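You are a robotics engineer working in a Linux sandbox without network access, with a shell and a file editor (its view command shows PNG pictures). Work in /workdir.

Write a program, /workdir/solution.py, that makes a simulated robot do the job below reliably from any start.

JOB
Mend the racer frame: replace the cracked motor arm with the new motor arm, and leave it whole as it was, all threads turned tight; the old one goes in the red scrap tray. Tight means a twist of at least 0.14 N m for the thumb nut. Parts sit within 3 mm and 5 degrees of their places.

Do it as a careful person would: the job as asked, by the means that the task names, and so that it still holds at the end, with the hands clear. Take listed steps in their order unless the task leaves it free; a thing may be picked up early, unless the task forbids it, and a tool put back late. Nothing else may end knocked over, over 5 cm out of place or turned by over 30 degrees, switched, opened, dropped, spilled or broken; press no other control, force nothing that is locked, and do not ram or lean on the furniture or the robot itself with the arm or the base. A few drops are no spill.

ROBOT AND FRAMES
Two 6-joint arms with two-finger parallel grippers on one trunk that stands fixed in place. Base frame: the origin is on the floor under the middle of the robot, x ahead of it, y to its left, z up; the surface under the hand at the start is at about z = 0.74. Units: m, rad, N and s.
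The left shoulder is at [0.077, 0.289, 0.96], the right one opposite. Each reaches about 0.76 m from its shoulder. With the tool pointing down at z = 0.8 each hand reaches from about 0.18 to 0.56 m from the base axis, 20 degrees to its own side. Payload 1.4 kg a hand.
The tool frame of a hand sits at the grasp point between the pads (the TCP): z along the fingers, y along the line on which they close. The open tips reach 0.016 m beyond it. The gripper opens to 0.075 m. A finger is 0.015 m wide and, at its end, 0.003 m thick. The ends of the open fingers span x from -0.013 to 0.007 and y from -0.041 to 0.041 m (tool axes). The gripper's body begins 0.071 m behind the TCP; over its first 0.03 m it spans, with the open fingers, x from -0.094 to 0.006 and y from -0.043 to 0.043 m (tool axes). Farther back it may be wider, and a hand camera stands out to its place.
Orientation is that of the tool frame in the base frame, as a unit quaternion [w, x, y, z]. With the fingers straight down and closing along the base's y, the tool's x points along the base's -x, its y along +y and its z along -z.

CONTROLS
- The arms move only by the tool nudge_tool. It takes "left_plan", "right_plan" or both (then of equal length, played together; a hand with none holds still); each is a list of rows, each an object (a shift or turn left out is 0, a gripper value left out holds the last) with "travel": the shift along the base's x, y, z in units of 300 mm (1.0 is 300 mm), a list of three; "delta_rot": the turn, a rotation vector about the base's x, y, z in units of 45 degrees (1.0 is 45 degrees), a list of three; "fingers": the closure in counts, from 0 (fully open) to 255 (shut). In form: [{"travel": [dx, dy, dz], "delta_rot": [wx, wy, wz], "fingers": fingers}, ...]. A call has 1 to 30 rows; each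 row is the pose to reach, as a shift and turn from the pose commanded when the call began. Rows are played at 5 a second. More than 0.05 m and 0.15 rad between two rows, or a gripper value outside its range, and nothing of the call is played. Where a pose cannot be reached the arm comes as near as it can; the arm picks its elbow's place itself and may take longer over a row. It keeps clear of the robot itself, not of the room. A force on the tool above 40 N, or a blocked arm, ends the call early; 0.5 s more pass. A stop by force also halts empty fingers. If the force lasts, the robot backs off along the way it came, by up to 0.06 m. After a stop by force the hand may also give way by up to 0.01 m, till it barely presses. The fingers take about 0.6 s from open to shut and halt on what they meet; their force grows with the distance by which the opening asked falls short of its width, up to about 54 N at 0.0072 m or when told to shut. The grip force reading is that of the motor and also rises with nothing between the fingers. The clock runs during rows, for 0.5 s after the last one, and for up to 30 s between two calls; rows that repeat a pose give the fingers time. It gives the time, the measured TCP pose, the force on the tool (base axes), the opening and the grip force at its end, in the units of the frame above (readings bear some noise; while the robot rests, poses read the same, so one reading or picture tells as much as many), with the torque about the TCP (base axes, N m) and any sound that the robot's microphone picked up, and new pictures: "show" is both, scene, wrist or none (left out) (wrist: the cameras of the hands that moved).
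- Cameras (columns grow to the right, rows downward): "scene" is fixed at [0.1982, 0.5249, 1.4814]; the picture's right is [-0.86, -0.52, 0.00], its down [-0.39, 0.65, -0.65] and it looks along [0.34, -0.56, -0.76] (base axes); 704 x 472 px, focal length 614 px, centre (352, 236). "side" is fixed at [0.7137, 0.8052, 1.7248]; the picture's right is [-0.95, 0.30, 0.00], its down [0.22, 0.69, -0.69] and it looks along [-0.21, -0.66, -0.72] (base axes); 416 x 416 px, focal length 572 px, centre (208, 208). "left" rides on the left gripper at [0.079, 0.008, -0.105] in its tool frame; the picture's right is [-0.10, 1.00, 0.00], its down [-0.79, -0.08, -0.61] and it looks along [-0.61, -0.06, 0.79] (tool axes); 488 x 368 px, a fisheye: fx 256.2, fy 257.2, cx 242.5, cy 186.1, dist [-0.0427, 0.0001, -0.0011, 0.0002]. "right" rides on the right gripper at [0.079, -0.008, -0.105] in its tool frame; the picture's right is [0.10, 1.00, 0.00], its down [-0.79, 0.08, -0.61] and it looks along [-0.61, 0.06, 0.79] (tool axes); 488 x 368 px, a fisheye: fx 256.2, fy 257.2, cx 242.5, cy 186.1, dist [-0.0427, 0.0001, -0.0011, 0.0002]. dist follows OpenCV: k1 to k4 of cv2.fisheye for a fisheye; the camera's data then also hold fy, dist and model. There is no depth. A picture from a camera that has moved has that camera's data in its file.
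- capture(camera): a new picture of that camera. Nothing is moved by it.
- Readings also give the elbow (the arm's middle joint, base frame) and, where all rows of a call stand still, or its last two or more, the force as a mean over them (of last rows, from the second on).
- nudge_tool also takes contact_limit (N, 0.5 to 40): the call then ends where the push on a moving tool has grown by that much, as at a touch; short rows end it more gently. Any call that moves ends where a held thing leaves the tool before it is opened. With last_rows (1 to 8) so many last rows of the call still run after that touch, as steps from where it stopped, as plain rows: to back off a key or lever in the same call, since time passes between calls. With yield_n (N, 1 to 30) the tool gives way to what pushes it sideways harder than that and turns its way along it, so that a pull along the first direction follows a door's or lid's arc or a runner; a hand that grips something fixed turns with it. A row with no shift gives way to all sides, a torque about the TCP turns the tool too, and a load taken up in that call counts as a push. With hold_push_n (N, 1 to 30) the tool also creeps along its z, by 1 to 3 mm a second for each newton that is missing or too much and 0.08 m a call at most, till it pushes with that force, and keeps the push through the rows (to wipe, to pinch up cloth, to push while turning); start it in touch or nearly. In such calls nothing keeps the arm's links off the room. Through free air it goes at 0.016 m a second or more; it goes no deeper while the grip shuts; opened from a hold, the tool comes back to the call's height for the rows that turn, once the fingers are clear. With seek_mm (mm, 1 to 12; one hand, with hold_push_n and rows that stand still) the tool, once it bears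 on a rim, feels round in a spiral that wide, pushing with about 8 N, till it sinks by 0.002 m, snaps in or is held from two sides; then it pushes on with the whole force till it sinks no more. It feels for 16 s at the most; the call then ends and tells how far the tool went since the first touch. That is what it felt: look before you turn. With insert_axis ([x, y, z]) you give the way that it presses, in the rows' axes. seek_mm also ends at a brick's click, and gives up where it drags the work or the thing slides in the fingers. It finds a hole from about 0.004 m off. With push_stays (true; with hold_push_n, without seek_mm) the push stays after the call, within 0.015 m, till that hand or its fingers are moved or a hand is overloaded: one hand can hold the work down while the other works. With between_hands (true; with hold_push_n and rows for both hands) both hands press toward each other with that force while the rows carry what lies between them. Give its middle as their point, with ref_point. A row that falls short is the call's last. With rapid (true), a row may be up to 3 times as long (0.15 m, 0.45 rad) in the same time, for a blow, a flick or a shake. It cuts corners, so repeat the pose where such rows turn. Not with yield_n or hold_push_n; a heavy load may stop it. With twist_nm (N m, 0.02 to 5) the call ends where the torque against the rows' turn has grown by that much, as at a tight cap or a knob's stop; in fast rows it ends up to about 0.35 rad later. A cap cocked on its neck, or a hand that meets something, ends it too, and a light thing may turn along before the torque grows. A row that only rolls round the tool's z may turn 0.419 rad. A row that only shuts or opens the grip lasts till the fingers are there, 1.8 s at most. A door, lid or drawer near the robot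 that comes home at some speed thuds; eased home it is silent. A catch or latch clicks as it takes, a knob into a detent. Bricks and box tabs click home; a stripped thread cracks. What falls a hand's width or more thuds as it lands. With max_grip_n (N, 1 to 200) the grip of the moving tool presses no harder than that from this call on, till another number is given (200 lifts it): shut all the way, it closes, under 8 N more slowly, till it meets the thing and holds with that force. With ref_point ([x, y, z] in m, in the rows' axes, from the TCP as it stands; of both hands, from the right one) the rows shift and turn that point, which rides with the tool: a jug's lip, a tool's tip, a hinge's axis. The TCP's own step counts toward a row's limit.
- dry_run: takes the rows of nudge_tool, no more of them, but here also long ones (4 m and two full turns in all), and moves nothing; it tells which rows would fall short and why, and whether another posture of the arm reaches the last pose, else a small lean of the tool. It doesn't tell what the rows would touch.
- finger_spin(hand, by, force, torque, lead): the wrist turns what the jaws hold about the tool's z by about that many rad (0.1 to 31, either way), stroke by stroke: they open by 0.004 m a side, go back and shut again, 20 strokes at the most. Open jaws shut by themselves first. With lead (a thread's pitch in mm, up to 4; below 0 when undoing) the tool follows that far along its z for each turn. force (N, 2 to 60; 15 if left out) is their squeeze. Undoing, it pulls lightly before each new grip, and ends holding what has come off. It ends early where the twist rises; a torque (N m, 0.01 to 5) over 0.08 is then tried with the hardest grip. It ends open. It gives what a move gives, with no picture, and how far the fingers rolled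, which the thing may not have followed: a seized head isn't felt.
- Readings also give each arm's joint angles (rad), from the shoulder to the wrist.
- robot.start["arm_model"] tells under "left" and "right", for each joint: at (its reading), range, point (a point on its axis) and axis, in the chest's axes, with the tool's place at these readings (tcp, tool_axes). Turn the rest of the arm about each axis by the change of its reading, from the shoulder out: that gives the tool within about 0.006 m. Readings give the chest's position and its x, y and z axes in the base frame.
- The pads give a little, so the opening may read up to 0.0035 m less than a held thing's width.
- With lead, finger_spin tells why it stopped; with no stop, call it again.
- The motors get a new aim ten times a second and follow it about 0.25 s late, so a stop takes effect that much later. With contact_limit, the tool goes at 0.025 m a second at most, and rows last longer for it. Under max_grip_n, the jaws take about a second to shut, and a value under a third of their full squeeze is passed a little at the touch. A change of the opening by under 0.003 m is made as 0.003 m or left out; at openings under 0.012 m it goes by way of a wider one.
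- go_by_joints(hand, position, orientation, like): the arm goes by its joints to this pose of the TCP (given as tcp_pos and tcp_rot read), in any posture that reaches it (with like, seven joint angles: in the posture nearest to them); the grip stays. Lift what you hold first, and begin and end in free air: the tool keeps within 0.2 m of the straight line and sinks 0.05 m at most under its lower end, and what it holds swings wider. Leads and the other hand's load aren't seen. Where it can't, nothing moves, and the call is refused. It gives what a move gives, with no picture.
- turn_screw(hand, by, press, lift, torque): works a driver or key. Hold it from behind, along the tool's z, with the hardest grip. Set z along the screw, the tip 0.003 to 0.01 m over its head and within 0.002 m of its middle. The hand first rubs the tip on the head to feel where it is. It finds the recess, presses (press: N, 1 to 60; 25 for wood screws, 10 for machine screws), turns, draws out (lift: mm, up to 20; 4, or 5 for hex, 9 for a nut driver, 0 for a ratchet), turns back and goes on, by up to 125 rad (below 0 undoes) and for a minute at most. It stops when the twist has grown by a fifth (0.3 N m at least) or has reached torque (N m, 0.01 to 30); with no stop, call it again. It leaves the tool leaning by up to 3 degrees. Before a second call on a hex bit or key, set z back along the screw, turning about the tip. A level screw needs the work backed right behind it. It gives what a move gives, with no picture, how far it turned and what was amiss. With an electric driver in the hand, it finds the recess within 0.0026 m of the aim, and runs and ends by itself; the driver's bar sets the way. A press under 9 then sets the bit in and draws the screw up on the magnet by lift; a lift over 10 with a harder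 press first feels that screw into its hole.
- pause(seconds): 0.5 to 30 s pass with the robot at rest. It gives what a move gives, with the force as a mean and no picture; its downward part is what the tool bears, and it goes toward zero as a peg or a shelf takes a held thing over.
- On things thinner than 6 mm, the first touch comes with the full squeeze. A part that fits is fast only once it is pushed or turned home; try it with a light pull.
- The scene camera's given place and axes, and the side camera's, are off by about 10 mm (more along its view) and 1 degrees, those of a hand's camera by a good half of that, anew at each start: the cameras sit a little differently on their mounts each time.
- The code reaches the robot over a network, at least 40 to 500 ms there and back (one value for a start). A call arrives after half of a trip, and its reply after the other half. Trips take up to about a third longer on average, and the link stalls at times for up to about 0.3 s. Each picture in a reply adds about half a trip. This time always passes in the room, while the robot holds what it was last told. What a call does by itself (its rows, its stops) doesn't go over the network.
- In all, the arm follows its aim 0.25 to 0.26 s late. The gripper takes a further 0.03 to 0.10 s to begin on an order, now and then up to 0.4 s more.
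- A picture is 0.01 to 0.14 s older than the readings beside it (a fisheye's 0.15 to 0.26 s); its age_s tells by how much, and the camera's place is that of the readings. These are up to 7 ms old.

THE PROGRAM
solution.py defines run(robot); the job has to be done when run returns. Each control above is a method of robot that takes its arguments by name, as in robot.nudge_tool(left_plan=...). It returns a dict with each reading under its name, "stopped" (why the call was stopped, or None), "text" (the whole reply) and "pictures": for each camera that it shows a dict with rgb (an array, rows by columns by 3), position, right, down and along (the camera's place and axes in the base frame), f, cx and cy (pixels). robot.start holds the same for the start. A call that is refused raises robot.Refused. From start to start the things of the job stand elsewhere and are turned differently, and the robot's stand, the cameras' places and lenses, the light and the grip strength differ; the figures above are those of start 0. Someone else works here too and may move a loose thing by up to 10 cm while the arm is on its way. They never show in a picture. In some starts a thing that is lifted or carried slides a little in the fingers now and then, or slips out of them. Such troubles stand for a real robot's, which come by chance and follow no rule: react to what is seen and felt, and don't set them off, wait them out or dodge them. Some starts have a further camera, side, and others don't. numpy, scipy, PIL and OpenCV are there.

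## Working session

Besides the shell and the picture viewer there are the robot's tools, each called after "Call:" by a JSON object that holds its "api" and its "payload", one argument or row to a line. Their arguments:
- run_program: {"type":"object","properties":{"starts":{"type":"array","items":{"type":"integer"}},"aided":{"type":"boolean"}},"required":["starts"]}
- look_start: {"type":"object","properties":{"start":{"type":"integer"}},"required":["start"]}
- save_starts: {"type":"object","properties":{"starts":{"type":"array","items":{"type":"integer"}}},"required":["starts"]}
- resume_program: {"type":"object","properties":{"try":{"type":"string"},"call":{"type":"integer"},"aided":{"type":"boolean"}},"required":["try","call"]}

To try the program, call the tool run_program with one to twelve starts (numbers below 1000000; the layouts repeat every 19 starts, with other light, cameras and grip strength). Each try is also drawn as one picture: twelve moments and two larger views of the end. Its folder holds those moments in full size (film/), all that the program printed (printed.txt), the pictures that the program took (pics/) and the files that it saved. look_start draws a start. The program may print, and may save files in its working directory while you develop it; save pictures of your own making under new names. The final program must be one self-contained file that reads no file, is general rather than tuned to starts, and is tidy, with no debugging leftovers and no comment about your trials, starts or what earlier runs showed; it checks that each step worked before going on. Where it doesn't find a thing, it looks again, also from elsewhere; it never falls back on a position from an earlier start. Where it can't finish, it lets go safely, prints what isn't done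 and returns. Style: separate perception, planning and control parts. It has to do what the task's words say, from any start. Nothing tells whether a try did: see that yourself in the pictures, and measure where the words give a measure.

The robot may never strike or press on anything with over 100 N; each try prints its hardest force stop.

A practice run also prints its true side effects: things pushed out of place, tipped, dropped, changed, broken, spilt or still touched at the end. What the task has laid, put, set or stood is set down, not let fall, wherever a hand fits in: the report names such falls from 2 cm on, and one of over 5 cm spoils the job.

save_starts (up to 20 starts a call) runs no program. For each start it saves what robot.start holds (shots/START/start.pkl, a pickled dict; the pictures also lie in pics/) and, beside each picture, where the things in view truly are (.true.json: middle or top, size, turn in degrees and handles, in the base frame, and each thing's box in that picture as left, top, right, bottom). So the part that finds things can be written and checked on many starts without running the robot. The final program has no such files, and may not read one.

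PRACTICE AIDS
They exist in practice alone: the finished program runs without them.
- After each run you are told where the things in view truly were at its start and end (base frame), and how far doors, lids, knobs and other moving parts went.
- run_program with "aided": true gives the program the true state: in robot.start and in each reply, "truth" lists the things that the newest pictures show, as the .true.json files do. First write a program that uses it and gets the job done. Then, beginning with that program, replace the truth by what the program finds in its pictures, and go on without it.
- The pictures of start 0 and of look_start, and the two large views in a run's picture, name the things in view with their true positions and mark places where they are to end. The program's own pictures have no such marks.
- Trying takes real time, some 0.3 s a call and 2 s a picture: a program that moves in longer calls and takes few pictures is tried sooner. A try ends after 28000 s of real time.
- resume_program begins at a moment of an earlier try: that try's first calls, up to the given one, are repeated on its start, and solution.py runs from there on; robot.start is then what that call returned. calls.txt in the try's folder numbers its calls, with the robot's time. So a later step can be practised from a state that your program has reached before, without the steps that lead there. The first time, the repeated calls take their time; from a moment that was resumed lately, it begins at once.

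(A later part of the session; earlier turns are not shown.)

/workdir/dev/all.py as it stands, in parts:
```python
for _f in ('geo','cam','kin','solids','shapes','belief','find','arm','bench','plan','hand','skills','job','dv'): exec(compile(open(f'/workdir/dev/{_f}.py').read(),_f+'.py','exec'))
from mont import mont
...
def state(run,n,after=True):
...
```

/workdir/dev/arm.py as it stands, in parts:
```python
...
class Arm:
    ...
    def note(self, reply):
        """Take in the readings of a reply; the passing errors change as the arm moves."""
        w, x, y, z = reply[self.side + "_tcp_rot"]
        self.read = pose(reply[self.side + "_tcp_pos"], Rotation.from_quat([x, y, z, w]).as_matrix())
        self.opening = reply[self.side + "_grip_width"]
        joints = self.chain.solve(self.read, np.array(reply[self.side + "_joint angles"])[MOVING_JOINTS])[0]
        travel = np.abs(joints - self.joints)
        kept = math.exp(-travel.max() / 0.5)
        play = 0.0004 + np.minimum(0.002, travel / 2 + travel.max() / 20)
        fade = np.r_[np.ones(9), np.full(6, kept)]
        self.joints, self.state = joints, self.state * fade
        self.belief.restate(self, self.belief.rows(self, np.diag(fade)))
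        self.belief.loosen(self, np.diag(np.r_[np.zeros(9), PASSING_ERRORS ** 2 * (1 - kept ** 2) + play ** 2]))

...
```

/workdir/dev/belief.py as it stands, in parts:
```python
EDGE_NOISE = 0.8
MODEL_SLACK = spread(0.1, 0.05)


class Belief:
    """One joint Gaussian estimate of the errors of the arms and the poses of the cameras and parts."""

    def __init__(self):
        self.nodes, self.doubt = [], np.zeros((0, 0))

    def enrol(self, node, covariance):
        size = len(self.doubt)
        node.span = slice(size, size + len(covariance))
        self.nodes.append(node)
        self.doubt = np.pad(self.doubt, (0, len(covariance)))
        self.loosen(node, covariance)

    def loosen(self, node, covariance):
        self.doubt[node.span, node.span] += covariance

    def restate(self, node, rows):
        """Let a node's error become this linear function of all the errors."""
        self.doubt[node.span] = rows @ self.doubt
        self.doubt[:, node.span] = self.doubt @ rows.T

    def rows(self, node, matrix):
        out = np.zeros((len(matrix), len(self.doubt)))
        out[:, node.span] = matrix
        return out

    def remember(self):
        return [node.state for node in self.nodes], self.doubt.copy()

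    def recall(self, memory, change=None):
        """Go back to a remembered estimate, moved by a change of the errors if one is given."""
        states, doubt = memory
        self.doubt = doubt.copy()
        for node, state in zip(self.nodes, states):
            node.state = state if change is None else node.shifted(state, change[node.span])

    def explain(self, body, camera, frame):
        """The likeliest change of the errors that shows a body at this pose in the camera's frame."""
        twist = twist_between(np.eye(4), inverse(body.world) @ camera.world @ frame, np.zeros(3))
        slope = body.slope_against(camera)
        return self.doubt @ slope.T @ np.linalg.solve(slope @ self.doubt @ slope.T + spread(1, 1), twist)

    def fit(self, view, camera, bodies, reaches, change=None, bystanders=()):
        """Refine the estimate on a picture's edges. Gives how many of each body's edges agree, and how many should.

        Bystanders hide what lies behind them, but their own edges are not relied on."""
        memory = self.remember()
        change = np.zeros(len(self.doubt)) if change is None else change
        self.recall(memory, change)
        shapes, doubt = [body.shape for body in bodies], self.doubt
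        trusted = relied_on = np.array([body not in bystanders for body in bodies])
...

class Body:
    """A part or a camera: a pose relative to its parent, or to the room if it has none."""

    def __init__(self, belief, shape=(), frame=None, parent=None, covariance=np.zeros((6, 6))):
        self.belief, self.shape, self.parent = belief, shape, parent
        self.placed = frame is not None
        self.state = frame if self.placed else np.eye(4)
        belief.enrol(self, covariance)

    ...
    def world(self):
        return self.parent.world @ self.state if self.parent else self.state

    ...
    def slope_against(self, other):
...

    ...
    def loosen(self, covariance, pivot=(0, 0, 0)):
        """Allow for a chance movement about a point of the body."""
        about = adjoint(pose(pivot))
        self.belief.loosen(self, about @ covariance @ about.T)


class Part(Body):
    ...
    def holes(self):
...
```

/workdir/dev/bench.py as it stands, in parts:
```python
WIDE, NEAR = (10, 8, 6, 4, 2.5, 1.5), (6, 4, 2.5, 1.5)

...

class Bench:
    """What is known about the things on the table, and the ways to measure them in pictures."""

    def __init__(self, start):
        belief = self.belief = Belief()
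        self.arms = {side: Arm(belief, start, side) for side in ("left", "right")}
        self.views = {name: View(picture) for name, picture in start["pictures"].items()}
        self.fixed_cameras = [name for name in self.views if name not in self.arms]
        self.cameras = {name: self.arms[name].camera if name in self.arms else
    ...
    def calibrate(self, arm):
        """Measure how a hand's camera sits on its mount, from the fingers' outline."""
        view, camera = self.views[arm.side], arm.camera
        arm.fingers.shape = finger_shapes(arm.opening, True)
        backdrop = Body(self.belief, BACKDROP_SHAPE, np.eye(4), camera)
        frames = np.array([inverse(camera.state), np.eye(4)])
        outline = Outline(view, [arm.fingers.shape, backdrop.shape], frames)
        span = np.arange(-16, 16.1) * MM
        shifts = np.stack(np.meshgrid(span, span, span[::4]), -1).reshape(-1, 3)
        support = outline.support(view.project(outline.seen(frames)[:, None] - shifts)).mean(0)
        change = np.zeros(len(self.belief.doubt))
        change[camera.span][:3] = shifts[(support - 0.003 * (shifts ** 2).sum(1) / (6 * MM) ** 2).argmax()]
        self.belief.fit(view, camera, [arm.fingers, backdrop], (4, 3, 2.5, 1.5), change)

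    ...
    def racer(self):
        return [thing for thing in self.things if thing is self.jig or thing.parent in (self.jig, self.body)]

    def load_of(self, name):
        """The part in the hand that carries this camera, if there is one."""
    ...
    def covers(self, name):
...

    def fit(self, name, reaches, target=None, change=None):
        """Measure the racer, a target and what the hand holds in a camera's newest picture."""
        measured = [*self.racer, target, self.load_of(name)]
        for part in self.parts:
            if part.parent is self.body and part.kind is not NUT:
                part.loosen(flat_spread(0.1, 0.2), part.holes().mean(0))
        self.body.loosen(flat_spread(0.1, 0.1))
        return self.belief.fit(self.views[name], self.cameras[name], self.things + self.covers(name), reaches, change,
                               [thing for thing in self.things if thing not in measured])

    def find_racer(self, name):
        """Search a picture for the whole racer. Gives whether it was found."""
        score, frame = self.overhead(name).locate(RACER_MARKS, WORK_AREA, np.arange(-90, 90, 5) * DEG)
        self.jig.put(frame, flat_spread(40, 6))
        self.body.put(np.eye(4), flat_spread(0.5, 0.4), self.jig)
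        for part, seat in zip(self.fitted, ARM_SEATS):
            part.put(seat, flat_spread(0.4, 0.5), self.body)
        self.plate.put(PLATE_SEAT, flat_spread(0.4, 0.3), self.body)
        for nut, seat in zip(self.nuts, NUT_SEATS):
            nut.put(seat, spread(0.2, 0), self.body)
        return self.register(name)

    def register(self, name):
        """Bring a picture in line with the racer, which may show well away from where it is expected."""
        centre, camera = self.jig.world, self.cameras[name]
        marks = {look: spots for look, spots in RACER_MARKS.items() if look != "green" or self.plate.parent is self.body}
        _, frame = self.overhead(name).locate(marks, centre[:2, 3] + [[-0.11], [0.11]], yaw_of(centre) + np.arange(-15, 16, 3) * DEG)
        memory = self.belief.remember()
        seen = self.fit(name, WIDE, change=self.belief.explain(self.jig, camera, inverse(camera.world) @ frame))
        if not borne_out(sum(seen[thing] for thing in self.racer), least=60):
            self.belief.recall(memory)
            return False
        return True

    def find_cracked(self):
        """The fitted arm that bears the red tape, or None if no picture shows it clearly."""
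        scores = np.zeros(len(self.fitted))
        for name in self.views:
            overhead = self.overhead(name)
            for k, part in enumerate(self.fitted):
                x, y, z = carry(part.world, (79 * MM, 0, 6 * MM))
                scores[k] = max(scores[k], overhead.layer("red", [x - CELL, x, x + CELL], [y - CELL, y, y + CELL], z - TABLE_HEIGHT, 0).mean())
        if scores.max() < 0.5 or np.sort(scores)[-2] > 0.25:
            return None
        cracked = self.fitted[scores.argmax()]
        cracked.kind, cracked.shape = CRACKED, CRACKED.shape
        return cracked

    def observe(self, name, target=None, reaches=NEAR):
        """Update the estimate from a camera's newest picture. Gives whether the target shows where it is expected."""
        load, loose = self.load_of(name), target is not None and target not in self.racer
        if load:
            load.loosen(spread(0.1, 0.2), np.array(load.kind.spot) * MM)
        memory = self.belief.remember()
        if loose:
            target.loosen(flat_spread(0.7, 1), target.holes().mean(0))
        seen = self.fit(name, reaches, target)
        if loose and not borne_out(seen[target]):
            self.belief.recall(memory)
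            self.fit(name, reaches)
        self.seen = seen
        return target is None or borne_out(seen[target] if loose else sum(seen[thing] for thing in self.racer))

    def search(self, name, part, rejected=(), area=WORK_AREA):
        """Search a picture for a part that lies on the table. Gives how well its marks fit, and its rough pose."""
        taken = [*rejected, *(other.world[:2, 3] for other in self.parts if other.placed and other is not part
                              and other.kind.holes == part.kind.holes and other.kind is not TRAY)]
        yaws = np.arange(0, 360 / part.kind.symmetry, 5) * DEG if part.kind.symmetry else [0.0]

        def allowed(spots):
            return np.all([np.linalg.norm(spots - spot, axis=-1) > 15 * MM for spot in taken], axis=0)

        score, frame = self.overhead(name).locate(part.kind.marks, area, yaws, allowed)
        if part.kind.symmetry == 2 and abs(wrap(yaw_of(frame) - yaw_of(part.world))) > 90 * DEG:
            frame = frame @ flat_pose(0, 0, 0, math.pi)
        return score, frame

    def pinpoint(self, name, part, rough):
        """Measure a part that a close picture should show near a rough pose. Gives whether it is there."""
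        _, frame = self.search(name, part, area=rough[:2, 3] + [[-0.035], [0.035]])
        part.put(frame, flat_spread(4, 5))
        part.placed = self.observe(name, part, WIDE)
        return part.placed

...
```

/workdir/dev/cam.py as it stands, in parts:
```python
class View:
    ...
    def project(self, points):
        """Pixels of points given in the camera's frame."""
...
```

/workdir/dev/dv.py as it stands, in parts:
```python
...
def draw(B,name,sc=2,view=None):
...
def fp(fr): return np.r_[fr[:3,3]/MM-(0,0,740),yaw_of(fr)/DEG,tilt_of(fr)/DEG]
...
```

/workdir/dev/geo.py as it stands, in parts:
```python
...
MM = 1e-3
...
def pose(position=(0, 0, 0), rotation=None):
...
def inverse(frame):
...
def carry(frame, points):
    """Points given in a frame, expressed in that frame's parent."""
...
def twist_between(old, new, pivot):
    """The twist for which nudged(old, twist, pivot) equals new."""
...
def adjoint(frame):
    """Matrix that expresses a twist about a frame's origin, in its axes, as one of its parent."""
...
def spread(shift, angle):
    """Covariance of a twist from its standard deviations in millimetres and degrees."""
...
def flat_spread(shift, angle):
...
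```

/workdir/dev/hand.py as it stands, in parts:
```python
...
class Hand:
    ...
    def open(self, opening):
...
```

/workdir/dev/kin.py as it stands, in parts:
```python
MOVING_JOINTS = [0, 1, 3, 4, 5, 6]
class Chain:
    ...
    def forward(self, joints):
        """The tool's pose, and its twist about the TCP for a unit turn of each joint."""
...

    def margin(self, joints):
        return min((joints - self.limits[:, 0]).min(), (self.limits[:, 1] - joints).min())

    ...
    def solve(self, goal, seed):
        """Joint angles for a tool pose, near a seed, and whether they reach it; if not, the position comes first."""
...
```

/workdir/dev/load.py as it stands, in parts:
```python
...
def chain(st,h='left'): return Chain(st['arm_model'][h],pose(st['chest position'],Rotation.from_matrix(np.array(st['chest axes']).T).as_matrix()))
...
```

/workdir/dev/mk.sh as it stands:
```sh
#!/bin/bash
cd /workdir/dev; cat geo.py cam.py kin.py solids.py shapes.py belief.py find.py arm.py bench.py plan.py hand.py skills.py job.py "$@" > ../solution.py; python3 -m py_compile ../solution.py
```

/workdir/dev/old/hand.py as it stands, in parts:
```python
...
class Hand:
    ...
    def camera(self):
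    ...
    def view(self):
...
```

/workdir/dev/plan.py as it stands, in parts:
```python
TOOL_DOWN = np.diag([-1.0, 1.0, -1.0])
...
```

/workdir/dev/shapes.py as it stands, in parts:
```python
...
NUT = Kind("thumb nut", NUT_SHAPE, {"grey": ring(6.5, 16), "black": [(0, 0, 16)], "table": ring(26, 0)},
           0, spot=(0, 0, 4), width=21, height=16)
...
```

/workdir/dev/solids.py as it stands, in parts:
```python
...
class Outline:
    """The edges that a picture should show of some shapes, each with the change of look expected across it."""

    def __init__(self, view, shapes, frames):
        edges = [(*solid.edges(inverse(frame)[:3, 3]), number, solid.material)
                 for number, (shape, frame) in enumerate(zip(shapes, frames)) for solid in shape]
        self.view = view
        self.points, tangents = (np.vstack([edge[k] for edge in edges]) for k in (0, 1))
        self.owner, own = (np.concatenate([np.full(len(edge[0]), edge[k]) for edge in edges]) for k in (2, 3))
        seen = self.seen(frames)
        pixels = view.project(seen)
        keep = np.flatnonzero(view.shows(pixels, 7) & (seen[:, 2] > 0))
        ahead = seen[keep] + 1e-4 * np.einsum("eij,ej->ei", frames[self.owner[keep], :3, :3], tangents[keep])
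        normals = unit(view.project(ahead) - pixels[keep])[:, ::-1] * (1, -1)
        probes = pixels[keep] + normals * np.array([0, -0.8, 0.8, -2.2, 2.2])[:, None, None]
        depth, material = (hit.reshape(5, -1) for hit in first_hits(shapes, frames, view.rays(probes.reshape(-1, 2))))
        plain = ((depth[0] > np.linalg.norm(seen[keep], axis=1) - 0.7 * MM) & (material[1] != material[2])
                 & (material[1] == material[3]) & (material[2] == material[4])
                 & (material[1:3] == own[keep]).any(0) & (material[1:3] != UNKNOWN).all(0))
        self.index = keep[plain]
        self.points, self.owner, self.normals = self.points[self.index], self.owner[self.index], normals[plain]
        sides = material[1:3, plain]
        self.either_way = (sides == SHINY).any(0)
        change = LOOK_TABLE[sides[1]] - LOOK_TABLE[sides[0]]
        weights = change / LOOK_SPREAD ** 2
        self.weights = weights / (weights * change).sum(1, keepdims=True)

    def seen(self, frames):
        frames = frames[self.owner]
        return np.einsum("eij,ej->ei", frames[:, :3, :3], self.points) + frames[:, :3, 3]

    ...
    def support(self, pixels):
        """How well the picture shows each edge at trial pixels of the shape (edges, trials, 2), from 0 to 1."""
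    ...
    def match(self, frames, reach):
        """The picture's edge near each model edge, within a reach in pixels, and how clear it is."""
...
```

```bash
cd /workdir/dev; mkdir -p old3; cp *.py old3/; python3 - <<'E'
import re
s=open('belief.py').read()
s=s.replace('''    def fit(self, view, camera, bodies, reaches, change=None, bystanders=()):''','''    def guesses(self, view, camera, bodies, group):
        """Changes of the errors under which a picture shows many edges of a rigid group of bodies, the best first."""
        anchor, back = group[0], inverse(camera.world)
        frames = np.array([back @ body.world for body in bodies])
        outline = Outline(view, [body.shape for body in bodies], frames)
        outline.keep(np.flatnonzero([bodies[k] in group for k in outline.owner]), 250)
        if len(outline.points) < 12:
            return []
        seen, frame = outline.seen(frames), back @ anchor.world
        slope = anchor.slope_against(camera)
        values, vectors = np.linalg.eigh(slope @ self.doubt @ slope.T)
        twists = adjoint(frame) @ vectors * np.sqrt(np.maximum(values, 0))
        motions = twists[:3].T + np.cross(twists[3:].T, seen[:, None])
        flow = (view.project(seen[:, None] + 1e-3 * motions) - view.project(seen)[:, None]) / 1e-3
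        blur, ways = np.linalg.eigh(np.einsum("eic,ejc->ij", flow, flow) / len(seen))
        counts = np.minimum(np.round(np.sqrt(blur[-3:]) * SEARCH_SIGMAS / SEARCH_STEPS), (3, 16, 20))
        grid = np.stack(np.meshgrid(*(np.arange(-n, n + 1) * SEARCH_SIGMAS / max(n, 1) for n in counts)), -1).reshape(-1, 3)
        grid = grid[np.linalg.norm(grid, axis=1) <= SEARCH_SIGMAS]
        trials = grid @ ways[:, -3:].T
        score = outline.support(view.project(seen[:, None] + np.einsum("ti,eic->etc", trials, motions))).mean(0)
        score -= 0.003 * (grid ** 2).sum(1)
        changes = []
        while len(changes) < 3 and score.max() > 0.15:
            best = score.argmax()
            changes.append(self.explain(slope, inverse_adjoint(frame) @ twists @ trials[best]))
            score[(((grid - grid[best]) ** 2) @ blur[-3:]) < 6 ** 2] = 0
        return changes

    def fit(self, view, camera, bodies, reaches, change=None, bystanders=()):''')
s=s.replace("inverse_adjoint(frame)","adjoint(inverse(frame))")
s=s.replace('''    def explain(self, body, camera, frame):
        """The likeliest change of the errors that shows a body at this pose in the camera's frame."""
        twist = twist_between(np.eye(4), inverse(body.world) @ camera.world @ frame, np.zeros(3))
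        slope = body.slope_against(camera)
        return self.doubt @ slope.T @ np.linalg.solve(slope @ self.doubt @ slope.T + spread(1, 1), twist)
''','''    def explain(self, slope, twist, slack=spread(0.01, 0.01)):
        """The likeliest change of the errors that gives a twist, which depends on them by this slope."""
        return self.doubt @ slope.T @ np.linalg.solve(slope @ self.doubt @ slope.T + slack, twist)
''')
s=s.replace('''MODEL_SLACK = spread(0.1, 0.05)
''','''MODEL_SLACK = spread(0.1, 0.05)
SEARCH_SIGMAS, SEARCH_STEPS = 4.5, np.array([4.0, 3.0, 3.0])
''')
open('belief.py','w').write(s)
s=open('solids.py').read()
s=s.replace('''    def seen(self, frames):''','''    def keep(self, edges, most):
        """Drop all but these edges, and thin them out evenly if they are too many."""
        edges = edges[::max(1, math.ceil(len(edges) / most))]
        for name in ("points", "owner", "normals", "either_way", "weights"):
            setattr(self, name, getattr(self, name)[edges])

    def seen(self, frames):''')
s=s.replace('''        self.index = keep[plain]
        self.points, self.owner, self.normals = self.points[self.index], self.owner[self.index], normals[plain]
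''','''        self.points, self.owner, self.normals = self.points[keep[plain]], self.owner[keep[plain]], normals[plain]
''')
open('solids.py','w').write(s)
s=open('bench.py').read()
s=s.replace('''        seen = self.fit(name, WIDE, change=self.belief.explain(self.jig, camera, inverse(camera.world) @ frame))
''','''        twist = twist_between(np.eye(4), inverse(centre) @ frame, np.zeros(3))
        seen = self.fit(name, WIDE, change=self.belief.explain(self.jig.slope_against(camera), twist, spread(1, 1)))
''')
open('bench.py','w').write(s)
E
grep -n "\.index" *.py | head
cat > t32.py <<'E'
exec(open('/workdir/dev/all.py').read())
for run,ns in (('013_start3',(2,3,4,5,11)),('013_start7',(2,3,4)),('013_start4',(2,3,8,11,62,63,72,111))):
  for n in ns:
    rep,B,name,t,reaches,truth=state(run,n,False)
    t0=time.time(); G=B.belief.guesses(B.views[name],B.cameras[name],B.things+B.covers(name),[B.body]+B.racer); t1=time.time()
    mem=B.belief.remember(); A=B.arms[name]; r0=inverse(B.body.world)@A.world; s=''
    for g in G:
        B.belief.recall(mem); t2=time.time(); seen=B.fit(name,NEAR,None,g); c=sum(seen[x] for x in B.racer)
        s+=' | %d/%d %s'%(c[0],c[1],twist_between(r0,inverse(B.body.world)@A.world,r0[:3,3])/U)
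    print(run,n,'%.2fs %.2fs'%(t1-t0,time.time()-t2),s)
E
python3 t32.py
```

```text
dbg.py:46:        pickle.dump((before,snap(rep),name,None if target is None else self.belief.nodes.index(target),reaches,P,R.last.get('truth')),open('snaps/%04d.pkl'%R.n,'wb'))
dv.py:22:    B=rep.bench; nodes=B.belief.nodes; ix=lambda n: None if n is None else nodes.index(n); H=rep.handler.hands
job.py:148:        self.seat = ARM_SEATS[bench.fitted.index(self.cracked)]
solids.py:5:SHINY, UNKNOWN = MATERIALS.index("shiny"), MATERIALS.index("unknown")
solids.py:33:        self.material, self.holes = MATERIALS.index(material), np.array(holes).reshape(-1, 3) * MM
013_start3 2 0.14s 0.43s  | 652/887 [  1.3   9.5 -14.1  -0.8   0.5  -0.6] | 662/888 [  1.3   9.4 -14.1  -0.7   0.5  -0.6] | 380/890 [ -1.2  10.  -11.6  -0.1   0.4   0.3]
013_start3 3 0.08s 0.40s  | 200/917 [-1.  -2.5 -2.3 -0.1  0.1 -0.4] | 290/892 [-1.5  5.5 -8.1  1.7  1.  -0.1] | 109/911 [0. 0. 0. 0. 0. 0.]
013_start3 4 0.07s 0.42s  | 715/900 [ 1.   2.3  0.  -0.1  0.   0.5] | 717/901 [ 1.   2.3  0.  -0.1  0.   0.5] | 714/899 [ 1.   2.3  0.  -0.1  0.   0.5]
013_start3 5 0.08s 0.43s  | 680/836 [ 0.2  1.1 -0.2  0.1  0.  -0.1] | 678/836 [ 0.2  1.1 -0.2  0.1  0.  -0.1] | 675/836 [ 0.2  1.1 -0.2  0.1  0.  -0.1]
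013_start3 11 0.12s 0.45s  | 633/757 [ 0.   9.6 -5.   0.5  0.6  0.6] | 635/758 [ 0.   9.6 -4.9  0.4  0.6  0.6] | 637/757 [ 0.   9.6 -4.9  0.5  0.6  0.6]
013_start7 2 0.16s 0.43s  | 710/918 [  4.2   9.4 -14.1  -0.4   0.5   0.3] | 707/923 [  4.2   9.4 -14.   -0.4   0.5   0.4] | 675/925 [  3.7   9.3 -14.   -0.3   0.3   0.5]
013_start7 3 0.07s 0.40s  | 168/914 [ 1.4  2.8 -0.9  0.2 -0.1  0.4] | 188/885 [-0.4  0.  -2.  -3.9 -0.3  1. ] | 358/892 [ 0.3  6.4 -9.   1.5  0.9  0.1]
013_start7 4 0.07s 0.40s  | 615/948 [ 3.1  8.7 -8.4  2.6  0.9 -0.5] | 442/943 [ 3.4 11.1 -6.   1.1  0.7 -0.2] | 171/915 [ 3.8  0.7  3.3 -0.4 -0.5  0.5]
013_start4 2 0.14s 0.42s  | 782/909 [ 6.2  3.5 -6.2  0.5 -0.1  0.4] | 785/910 [ 6.2  3.5 -6.2  0.5 -0.1  0.4] | 761/925 [ 6.2  3.5 -6.1  0.5 -0.1  0.4]
013_start4 3 0.07s 0.42s  | 676/810 [ 0.3  0.4 -0.9 -0.   0.1 -0.1] | 678/808 [ 0.3  0.3 -0.9 -0.   0.1 -0.1] | 679/810 [ 0.3  0.4 -0.9 -0.   0.1 -0.1]
013_start4 8 0.13s 0.43s  | 550/685 [ 0.9  2.  -3.3  0.2 -0.  -0.6] | 545/687 [ 0.9  2.  -3.3  0.2 -0.  -0.6] | 549/689 [ 0.9  2.1 -3.2  0.2  0.  -0.6]
013_start4 11 0.13s 0.43s  | 591/722 [ 0.5  0.5 -2.   0.  -0.  -0. ] | 589/722 [ 0.5  0.5 -2.   0.  -0.  -0. ] | 589/721 [ 0.5  0.5 -2.   0.  -0.  -0. ]
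013_start4 62 0.08s 0.41s  | 702/826 [-0.3 -0.1 -4.1  0.2  0.3  0.2] | 702/828 [-0.3 -0.1 -4.1  0.2  0.3  0.3] | 704/825 [-0.3 -0.1 -4.1  0.2  0.3  0.2]
013_start4 63 0.07s 0.41s  | 663/804 [ 3.9 -1.7  4.5 -0.3 -0.9 -0.1] | 662/803 [ 3.9 -1.7  4.5 -0.3 -0.9 -0.1] | 661/803 [ 3.9 -1.7  4.5 -0.3 -0.9 -0.1]
013_start4 72 0.11s 0.44s  | 499/659 [-1.3 -2.6 -0.4 -0.1 -0.  -0.1] | 499/659 [-1.3 -2.6 -0.4 -0.  -0.  -0.1] | 406/654 [-0.6 -1.8  0.5  0.1  0.  -0.1]
013_start4 111 0.11s 0.45s  | 561/684 [ 2.5 -1.6  3.5 -0.2 -0.7 -0. ] | 504/690 [ 2.6 -1.   4.3 -0.2 -0.9  0.1] | 552/681 [ 2.5 -1.5  3.5 -0.2 -0.7 -0. ]
```

```bash
cd /workdir/dev; cat > t33.py <<'E'
exec(open('/workdir/dev/all.py').read())
ims=[]
for run,n in (('013_start3',9),('013_start3',11)):
    rep,B,name,t,reaches,truth=state(run,n,False); A=B.arms[name]
    print('prior',fp(A.world@pose((0,0,0.016),TOOL_DOWN)),'read',fp(A.read@pose((0,0,0.016),TOOL_DOWN)),A.joints*1000,'lead',(rep.handler.hands[name].aim_joints-A.joints)*1000, fp(B.body.world))
    ims.append(draw(B,name,2))
    G=B.belief.guesses(B.views[name],B.cameras[name],B.things+B.covers(name),[B.body]+B.racer)
    B.fit(name,NEAR,None,G[0]); print('post',fp(A.world@pose((0,0,0.016),TOOL_DOWN)),A.state[:6]*1000,A.state[9:]*1000,fp(B.body.world),fp(B.body.state)); ims.append(draw(B,name,2))
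    print([(t['name'],t['centre'],t['yaw']) for t in truth if t['name'] in('racer body',)])
cv2.imwrite('/workdir/v/s.png',np.vstack([np.hstack(ims[:2]),np.hstack(ims[2:])]))
E
python3 t33.py
```

```text
prior [429.1 155.4  38.3 -89.7  10. ] read [426.7 144.1  36.  -89.2  13.3] [  402.5   654.   1708.9   697.3  1354.1 -1146.5] lead [ 4.  13.7  2.8  7.4  4.2  2.7] [481.1 157.2   0.    0.3   0. ]
post [429.2 155.5  38.  -89.7  10. ] [ -2.8  18.1 -52.2  35.3  52.3 -23.2] [-16.8  11.7   5.3  -4.8   2.8  -6.9] [481.1 157.3   0.    0.3   0. ] [  -0.2   -0.2 -740.     0.5    0. ]
[('racer body', [0.48, 0.15, 0.763], -90.0)]
prior [422.9 164.9  41.1 -89.1   8. ] read [420.7 161.3  33.3 -87.8  10.9] [  382.    658.3  1715.2   731.7  1383.3 -1151.2] lead [  6.6   5.8  -3.8 -23.4 -34.6 -16.5] [481.1 157.3   0.    0.3   0. ]
post [424.1 176.5  36.1 -88.6   7.6] [-17.2  23.3 -51.6  34.8  52.1 -37.3] [-14.5   6.1   4.1   0.9   3.8  -8.4] [482.4 159.    0.    0.1   0. ] [   0.1    1.6 -740.     0.4    0. ]
[('racer body', [0.481, 0.15, 0.763], -90.0)]
```

View /workdir/v/s.png

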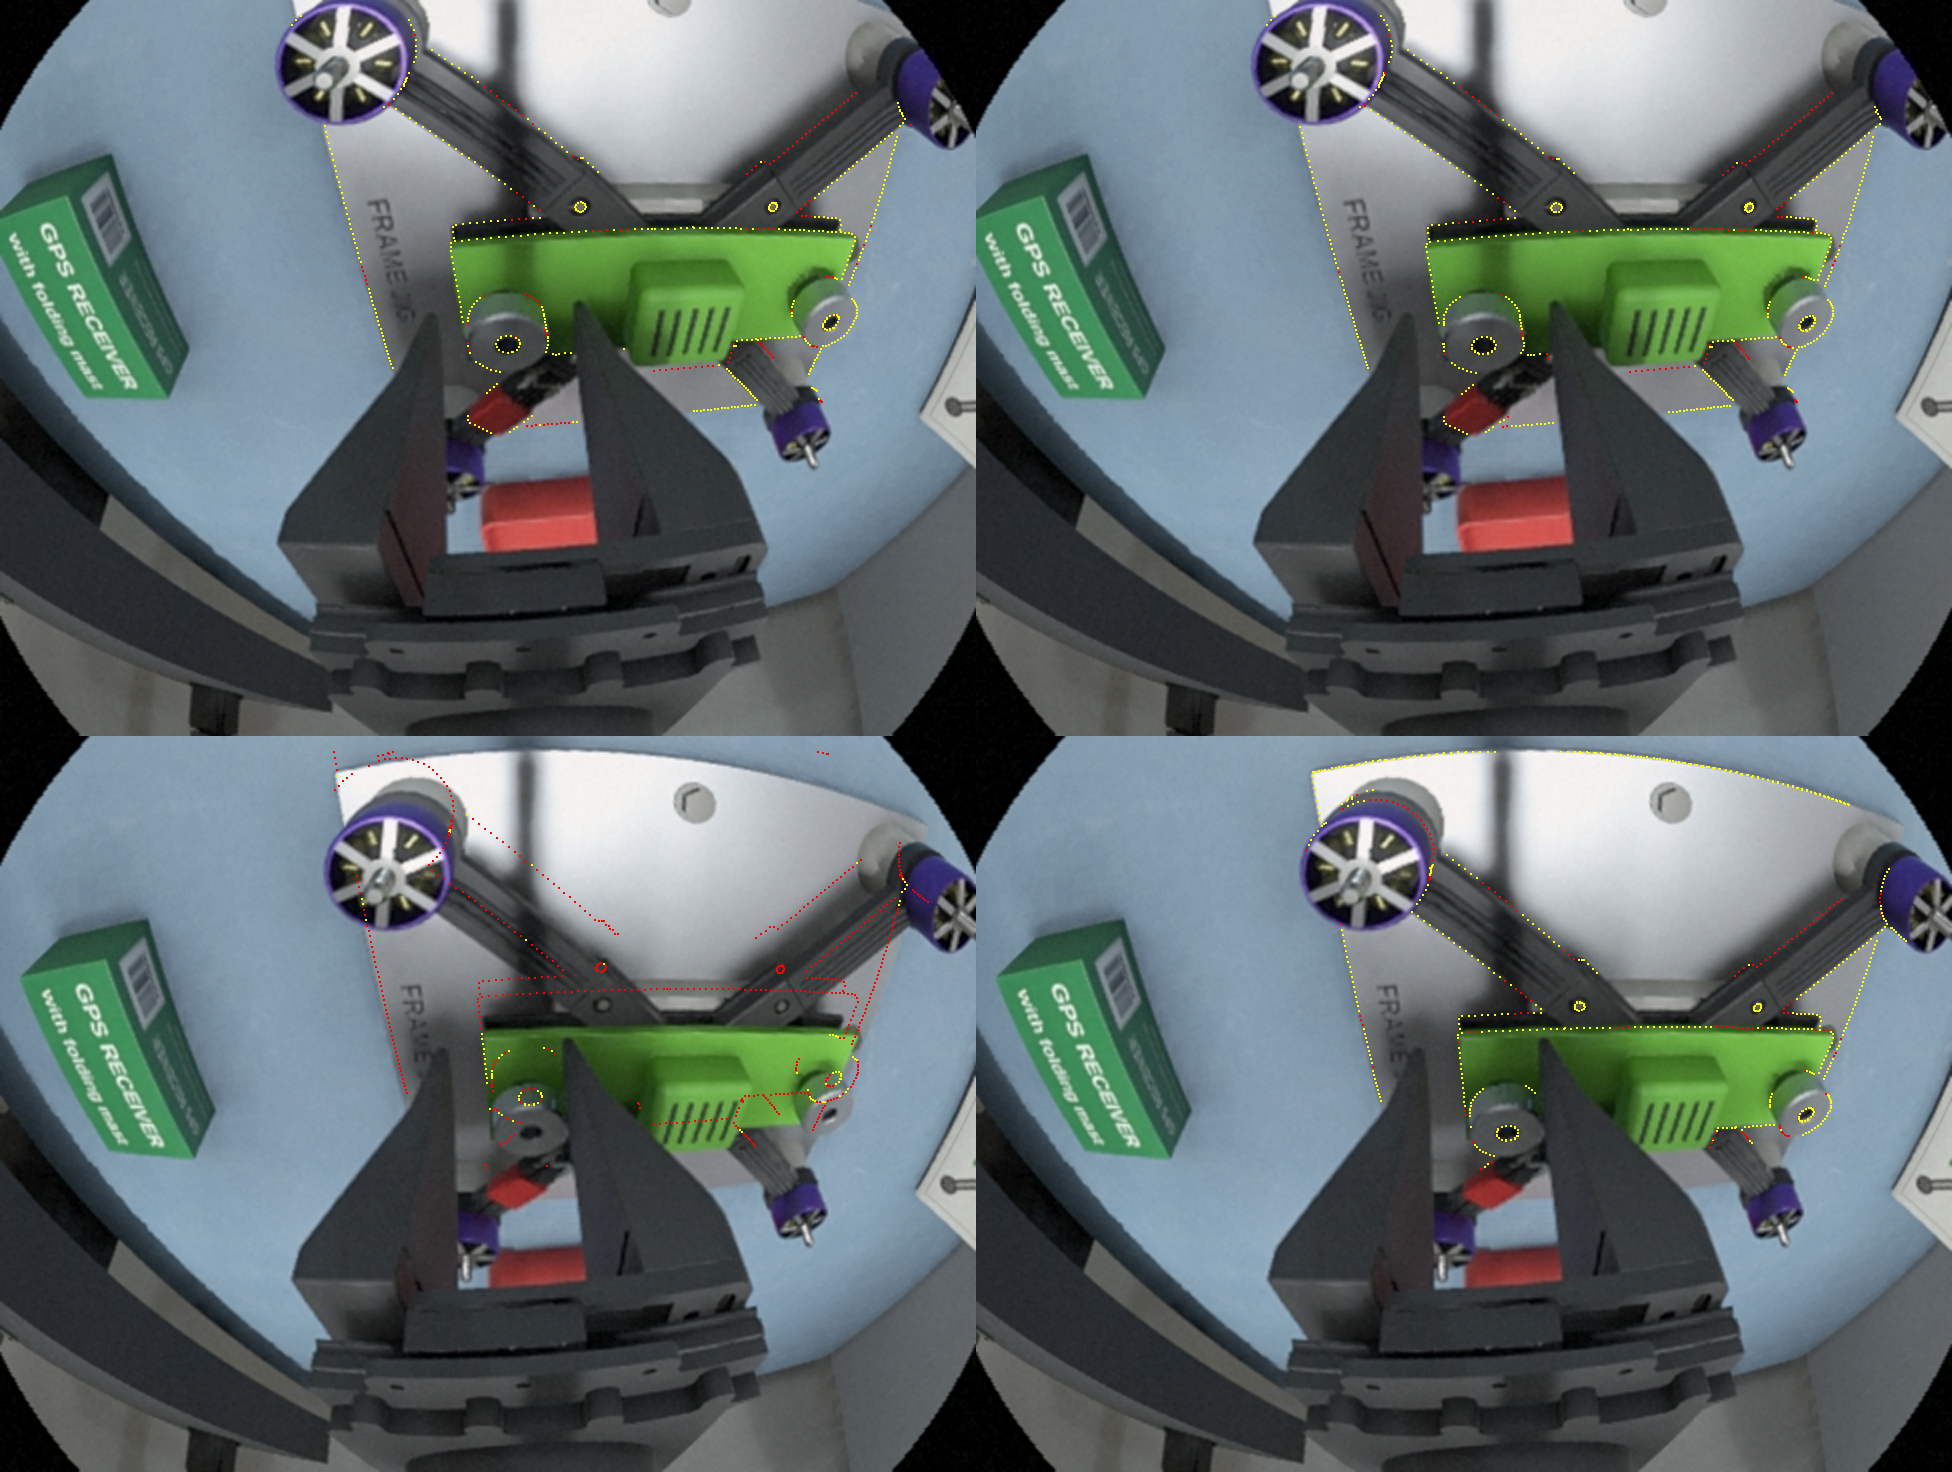

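```bash
cd /workdir/runs; sed -n 8,12p 013_start3/calls.txt; sed -n 5,14p 013_start4/calls.txt; cd ../dev; python3 t30.py 013_start3 4 11;  python3 t30.py 013_start4 5 30; grep -o '"age_s": [0-9.]*' ../runs/013_start3/pics/*left.json | tail -3
```

```text
8 28.3 s nudge_tool
9 30.2 s nudge_tool
10 38.0 s nudge_tool
11 44.5 s nudge_tool
5 16.7 s nudge_tool
6 19.2 s nudge_tool
7 26.6 s nudge_tool
8 33.1 s nudge_tool
9 34.7 s nudge_tool
10 42.1 s nudge_tool
11 48.7 s nudge_tool
12 56.0 s nudge_tool
13 56.9 s nudge_tool
14 63.5 s nudge_tool
  4 q [  396   591  1647   835  1353 -1157] lead [  3   2 -13 -10   7  11] [428.4 158.4  75.7]
  5 q [  398   609  1686   772  1351 -1156] lead [  3  14   4 -13   3   0] daim [  2  31  55 -66  -7  -9] dq [  2  18  39 -63  -2   2] [427.4 157.5  60.4]
  6 q [  398   653  1720   696  1352 -1158] lead [ 3 10 -8 -6  2  5] daim [  0  40  22 -69   0   3] dq [  0  44  34 -75   1  -2] [426.3 158.   36.4]
  7 q [  399   653  1719   697  1352 -1156] lead [  4  12 -17   5   3   7] daim [  2   2 -10  11   2   4] dq [ 1  0 -1  0  0  1] [426.4 157.9  36.5]
  8 q [  399   653  1708   697  1352 -1157] lead [  6  14 -15   6   5  10] daim [ 2  2 -9  2  1  3] dq [  0   0 -11   0   0   0] [430.4 156.2  38.8]
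  9 q [  402   654  1709   697  1354 -1146] lead [ 4 14  3  7  4  3] daim [ 2  1 19  1  2  2] dq [ 3  1  1  0  2 10] [429.2 155.5  38. ]
 11 q [  382   658  1715   732  1383 -1151] lead [  7   6  -4 -23 -35 -16] daim [-18  -4   0   4 -10 -24] dq [-21   4   6  34  29  -5] [424.2 163.2  41.4]
  5 q [  360   807  1349   952  1377 -1177] lead [  5 -22  -2  -2   4   6] [486.8 156.1  56.8]
  6 q [  361   838  1376   887  1379 -1175] lead [  1  -2  14 -18  -1   0] daim [ -3  52  43 -80  -2  -3] dq [  1  31  27 -64   2   3] [488.4 155.1  36.9]
  8 q [  360   833  1389   878  1378 -1176] lead [  4   7 -11  13  -6  -8] daim [  2   3 -12  21  -6 -10] dq [ -1  -5  13 -10  -1  -1] [487.9 157.4  35.9]
  9 q [  361   835  1382   889  1376 -1172] lead [  7  -6 -11   9  -3   2] daim [  4 -11  -8   7   1  14] dq [ 1  1 -7 11 -2  4] [487.1 156.4  37.1]
 11 q [  362   833  1381   885  1380 -1177] lead [ 4  3 -4 10 -8 -4] daim [ -2   8   6  -2  -1 -11] dq [ 2 -1 -1 -3  4 -5] [488.9 155.7  37.9]
 14 q [  362   834  1379   893  1376 -1179] lead [ 5  1 -3  5 -4 -2] daim [ 1 -2 -1  2  0  1] dq [-1  1 -2  8 -4 -1] [487.9 155.9  38. ]
 17 q [  365   834  1380   894  1380 -1171] lead [ 2  0 -5  7 -8 -9] daim [ 0 -1 -1  3  0  0] dq [3 0 1 1 4 7] [486.9 155.6  38. ]
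 20 q [  362   833  1379   892  1380 -1172] lead [ 5  0 -4 10 -8 -8] daim [ 1 -1  0  1  0  0] dq [-3 -1 -1 -2  0 -1] [488.3 156.4  38.3]
 23 q [  363   834  1376   898  1380 -1173] lead [ 4 -3 -1  5 -8 -7] daim [ 0 -2  0  2  0  0] dq [ 1  1 -3  7  0 -1] [487.1 156.7  38.9]
 24 q [  364   832  1378   891  1379 -1171] lead [ 4 -5 -3  0 -6  1] daim [  1  -4   0 -12   1  10] dq [ 1 -2  2 -7  0  2] [488.1 155.8  39.1]
 26 q [  363   830  1377   894  1386 -1170] lead [  5   0  -3  11 -13 -10] daim [-1  4 -1 14 -1 -9] dq [-1 -2 -1  2  6  1] [489.  157.4  40.6]
 27 q [  364   832  1372   903  1374 -1176] lead [ 5 -2  1  1 -6 -1] daim [ 2  0 -1 -2 -4  2] dq [  1   2  -5   9 -11  -6] [487.6 155.2  40.9]
 30 q [  363   831  1372   902  1381 -1175] lead [ 5  0 -1  5 -8 -4] daim [-2  0 -1  4  4 -2] dq [-1 -1  1 -1  6  1] [488.3 156.9  41.2]
../runs/013_start3/pics/012_left.json:"age_s": 0.242
../runs/013_start3/pics/013_left.json:"age_s": 0.23
../runs/013_start3/pics/016_left.json:"age_s": 0.24
```

```bash
cd /workdir/dev; python3 - <<'E'
s=open('solids.py').read()
s=s.replace('''    """The edges that a picture should show of some shapes, each with the change of look expected across it."""

    def __init__(self, view, shapes, frames):
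        edges = [(*solid.edges(inverse(frame)[:3, 3]), number, solid.material)
                 for number, (shape, frame) in enumerate(zip(shapes, frames)) for solid in shape]
''','''    """The edges that a picture should show of the first few shapes, each with the change of look expected across it."""

    def __init__(self, view, shapes, frames, count):
        edges = [(*solid.edges(inverse(frames[number])[:3, 3]), number, solid.material)
                 for number in range(count) for solid in shapes[number]]
''')
s=s.replace('''    def keep(self, edges, most):
        """Drop all but these edges, and thin them out evenly if they are too many."""
        edges = edges[::max(1, math.ceil(len(edges) / most))]
        for name in ("points", "owner", "normals", "either_way", "weights"):
            setattr(self, name, getattr(self, name)[edges])
''','''    def thin_out(self, most):
        step = max(1, math.ceil(len(self.points) / most))
        for name in ("points", "owner", "normals", "either_way", "weights"):
            setattr(self, name, getattr(self, name)[::step])
''')
open('solids.py','w').write(s)

s=open('belief.py').read()
a=s.index('    def guesses('); b=s.index('class Body:')
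s=s[:a].rstrip()+'\n\n\n'+s[b:]
s=s.replace('''EDGE_NOISE = 0.8
MODEL_SLACK = spread(0.1, 0.05)
SEARCH_SIGMAS, SEARCH_STEPS = 4.5, np.array([4.0, 3.0, 3.0])


''','')
open('belief.py','w').write(s)

open('fit.py','w').write('''EDGE_NOISE = 0.8
MODEL_SLACK = spread(0.1, 0.05)
WIDE, NEAR = (10, 8, 6, 4, 2.5, 1.5, 1.5), (6, 4, 2.5, 1.5, 1.5)
SEARCH_SIGMAS, SEARCH_STEPS, SEARCH_COUNTS = 4.5, np.array([4.0, 3.0, 3.0]), (3, 16, 20)


class Sighting:
    """A group of bodies in one picture, among others that may hide it: brings the belief in line with its edges."""

    def __init__(self, view, camera, group, others):
        self.view, self.camera, self.belief, self.group = view, camera, camera.belief, group
        self.bodies = group + [body for body in others if body not in group]
        self.agreeing, self.expected = np.zeros((2, len(group)))

    def frames(self, bodies):
        back = inverse(self.camera.world)
        return np.array([back @ body.world for body in bodies])

    def outline(self):
        return Outline(self.view, [body.shape for body in self.bodies], self.frames(self.bodies), len(self.group))

    def borne_out(self, share=0.55, least=12):
        """Whether enough of the expected edges were found by the last fit."""
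        return self.agreeing.sum() >= max(least, share * self.expected.sum())

    def guesses(self):
        """Likely changes of the errors under which the picture shows many of the group's edges, the best first."""
        outline, frames = self.outline(), self.frames(self.group)
        outline.thin_out(250)
        if len(outline.points) < 12:
            return
        seen, slope = outline.seen(frames), self.group[0].slope_against(self.camera)
        values, vectors = np.linalg.eigh(slope @ self.belief.doubt @ slope.T)
        twists = vectors * np.sqrt(np.maximum(values, 0))
        shifts, turns = np.split(adjoint(frames[0]) @ twists, 2)
        motions = shifts.T + np.cross(turns.T, seen[:, None])
        flow = (self.view.project(seen[:, None] + 1e-3 * motions) - self.view.project(seen)[:, None]) / 1e-3
        blur, ways = (found[..., -3:] for found in np.linalg.eigh(np.einsum("eic,ejc->ij", flow, flow) / len(seen)))
        counts = np.minimum(np.round(np.sqrt(np.abs(blur)) * SEARCH_SIGMAS / SEARCH_STEPS), SEARCH_COUNTS)
        grid = np.stack(np.meshgrid(*(np.arange(-n, n + 1) * SEARCH_SIGMAS / max(n, 1) for n in counts)), -1).reshape(-1, 3)
        grid = grid[np.linalg.norm(grid, axis=1) <= SEARCH_SIGMAS]
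        trials = grid @ ways.T
        score = outline.support(self.view.project(seen[:, None] + np.einsum("ti,eic->etc", trials, motions))).mean(0)
        score -= 0.003 * (grid ** 2).sum(1)
        for _ in range(3):
            best = score.argmax()
            if score[best] < 0.15:
                return
            yield self.belief.explain(slope, twists @ trials[best])
            score[(grid - grid[best]) ** 2 @ blur < 6 ** 2] = 0

    def fit(self, change, reaches=NEAR):
        """Refine the belief on the group's edges, beginning at a change of the errors."""
        belief, memory = self.belief, self.belief.remember()
        belief.recall(memory, change)
        doubt, trusted = belief.doubt, np.ones(len(self.group), bool)
        for reach in reaches:
            outline = self.outline()
            if not len(outline.points):
                break
            found, clarity = outline.match(self.frames(self.group), reach)
            slopes = {k: self.group[k].slope_against(self.camera) for k in np.unique(outline.owner) if trusted[k]}
            for _ in range(3):
                gaps, jacobian = outline.gaps(self.frames(self.group), found)
                weights = clarity / (1 + (gaps / (0.3 * reach)) ** 2) / EDGE_NOISE ** 2
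                stiffness, pull = np.zeros_like(doubt), np.zeros(len(doubt))
                for k, slope in slopes.items():
                    own = outline.owner == k
                    weighted = jacobian[own].T * weights[own]
                    soften = slope.T @ np.linalg.inv(np.eye(6) + weighted @ jacobian[own] @ MODEL_SLACK)
                    stiffness += soften @ weighted @ jacobian[own] @ slope
                    pull += soften @ weighted @ gaps[own]
                doubt = np.linalg.solve(np.eye(len(doubt)) + memory[1] @ stiffness, memory[1])
                change = doubt @ (stiffness @ change - pull)
                belief.recall(memory, change)
            agree = (np.abs(outline.gaps(self.frames(self.group), found)[0]) < 1.0) & (clarity > 0.3)
            self.agreeing, self.expected = (np.bincount(outline.owner, counted, len(self.group)) for counted in (agree, None))
            trusted = (self.agreeing > 0.4 * self.expected) | (reach > 3)
        belief.doubt = (doubt + doubt.T) / 2

    def confirm(self, changes=None, reaches=NEAR, least=12):
        """Fit from one guess after another. Gives whether one was borne out; if none was, the belief stays."""
        memory = self.belief.remember()
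        for change in self.guesses() if changes is None else changes:
            self.fit(change, reaches)
            if self.borne_out(least=least):
                return True
            self.belief.recall(memory)
        return False
''')

s=open('bench.py').read()
a=s.index('WIDE, NEAR ='); b=s.index('class Bench:')
s=s[b:]
s=s.replace('''        frames = np.array([inverse(camera.state), np.eye(4)])
        outline = Outline(view, [arm.fingers.shape, backdrop.shape], frames)
''','''        sighting = Sighting(view, camera, [arm.fingers], [backdrop])
        outline, frames = sighting.outline(), sighting.frames([arm.fingers])
''')
s=s.replace('''        self.belief.fit(view, camera, [arm.fingers, backdrop], (4, 3, 2.5, 1.5), change)''','''        sighting.fit(change, (4, 3, 2.5, 1.5, 1.5))''')
s=s.replace('''        return [thing for thing in self.things if thing is self.jig or thing.parent in (self.jig, self.body)]''',
'''        return [self.body, self.jig, *(part for part in self.parts if part.parent is self.body)]''')
a=s.index('    def fit(self, name'); b=s.index('    def find_racer(')
s=s[:a]+'''    def sighting(self, name, group):
        return Sighting(self.views[name], self.cameras[name], group, self.things + self.covers(name))

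'''+s[b:]
a=s.index('        memory = self.belief.remember()\n        twist = twist_between(np.eye(4), inverse(centre)'); b=s.index('    def find_cracked(')
s=s[:a]+'''        twist = twist_between(np.eye(4), inverse(centre) @ frame, np.zeros(3))
        change = self.belief.explain(self.jig.slope_against(camera), twist, spread(1, 1))
        return self.sighting(name, self.racer).confirm([change], WIDE, 60)

'''+s[b:]
a=s.index('    def observe('); b=s.index('    def search(')
s=s[:a]+'''    def see_racer(self, name):
        for part in self.racer[2:]:
            if part.kind is not NUT:
                part.loosen(flat_spread(0.1, 0.2), part.holes().mean(0))
        self.body.loosen(flat_spread(0.1, 0.1))
        return self.sighting(name, self.racer).confirm(least=60)

    def see_load(self, name):
        """Measure how the part in a hand sits in its fingers, where it may have slid."""
        load = self.load_of(name)
        spot = np.array(load.kind.spot) * MM
        load.loosen(spread(0.1, 0.2), spot)
        if not self.sighting(name, [load]).confirm():
            memory = self.belief.remember()
            load.loosen(spread(2, 3), spot)
            if not self.sighting(name, [load]).confirm():
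                self.belief.recall(memory)

    def observe(self, name, target=None):
        """Update the estimate from a camera's newest picture. Gives whether the target shows where it is expected."""
        if self.load_of(name):
            self.see_load(name)
        racer_seen = self.see_racer(name)
        if target is None or target in self.racer:
            return target is None or racer_seen
        target.loosen(flat_spread(0.7, 1), target.holes().mean(0))
        return self.sighting(name, [target]).confirm()

    def racer_lift(self, name, point):
        """How far a picture shows the racer lifted off its jig under a point of the room; infinite if it isn't seen."""
        memory, local = self.belief.remember(), carry(inverse(self.body.world), point)
        self.body.loosen(spread((0.7, 0.7, 2.5), (1.5, 1.5, 0.7)))
        lift = carry(self.body.state, local)[2] - local[2] if False else None
        seen = self.see_racer(name)
        lift = carry(self.body.state, local)[2] - local[2] if seen else math.inf
        self.belief.recall(memory)
        return lift

'''.replace("        lift = carry(self.body.state, local)[2] - local[2] if False else None\n","")+s[b:]
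s=s.replace("part.placed = self.observe(name, part, WIDE)","part.placed = self.observe(name, part)")
open('bench.py','w').write(s)

s=open('arm.py').read()
s=s.replace('''        self.read = pose(reply[self.side + "_tcp_pos"], Rotation.from_quat([x, y, z, w]).as_matrix())
        self.opening = reply[self.side + "_grip_width"]
        joints = self.chain.solve(self.read, np.array(reply[self.side + "_joint angles"])[MOVING_JOINTS])[0]
''','''        self.read = pose(reply[self.side + "_tcp_pos"], Rotation.from_quat([x, y, z, w]).as_matrix())
        self.opening = reply[self.side + "_grip_width"]
        joints = self.chain.reconcile(np.array(reply[self.side + "_joint angles"])[MOVING_JOINTS], self.read)
''')
open('arm.py','w').write(s)
s=open('kin.py').read()
s=s.replace('''    def margin(self, joints):''','''    def reconcile(self, joints, tool):
        """The joint angles that agree best with the joints' readings and the tool's, both of which are rounded."""
        modelled, jacobian = self.forward(joints)
        gain = jacobian.T @ np.linalg.inv(jacobian @ jacobian.T + spread(0.25, 0.08) / 0.001 ** 2)
        return joints + gain @ twist_between(modelled, tool, modelled[:3, 3])

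    def margin(self, joints):''')
open('kin.py','w').write(s)
E
sed -i 's/belief.py find.py/belief.py fit.py find.py/' mk.sh; sed -i "s/'belief','find'/'belief','fit','find'/" all.py; cat belief.py | sed -n 1,45p
```

```text
class Belief:
    """One joint Gaussian estimate of the errors of the arms and the poses of the cameras and parts."""

    def __init__(self):
        self.nodes, self.doubt = [], np.zeros((0, 0))

    def enrol(self, node, covariance):
        size = len(self.doubt)
        node.span = slice(size, size + len(covariance))
        self.nodes.append(node)
        self.doubt = np.pad(self.doubt, (0, len(covariance)))
        self.loosen(node, covariance)

    def loosen(self, node, covariance):
        self.doubt[node.span, node.span] += covariance

    def restate(self, node, rows):
        """Let a node's error become this linear function of all the errors."""
        self.doubt[node.span] = rows @ self.doubt
        self.doubt[:, node.span] = self.doubt @ rows.T

    def rows(self, node, matrix):
        out = np.zeros((len(matrix), len(self.doubt)))
        out[:, node.span] = matrix
        return out

    def remember(self):
        return [node.state for node in self.nodes], self.doubt.copy()

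    def recall(self, memory, change=None):
        """Go back to a remembered estimate, moved by a change of the errors if one is given."""
        states, doubt = memory
        self.doubt = doubt.copy()
        for node, state in zip(self.nodes, states):
            node.state = state if change is None else node.shifted(state, change[node.span])

    def explain(self, slope, twist, slack=spread(0.01, 0.01)):
        """The likeliest change of the errors that gives a twist, which depends on them by this slope."""
        return self.doubt @ slope.T @ np.linalg.solve(slope @ self.doubt @ slope.T + slack, twist)


class Body:
    """A part or a camera: a pose relative to its parent, or to the room if it has none."""

    def __init__(self, belief, shape=(), frame=None, parent=None, covariance=np.zeros((6, 6))):
```

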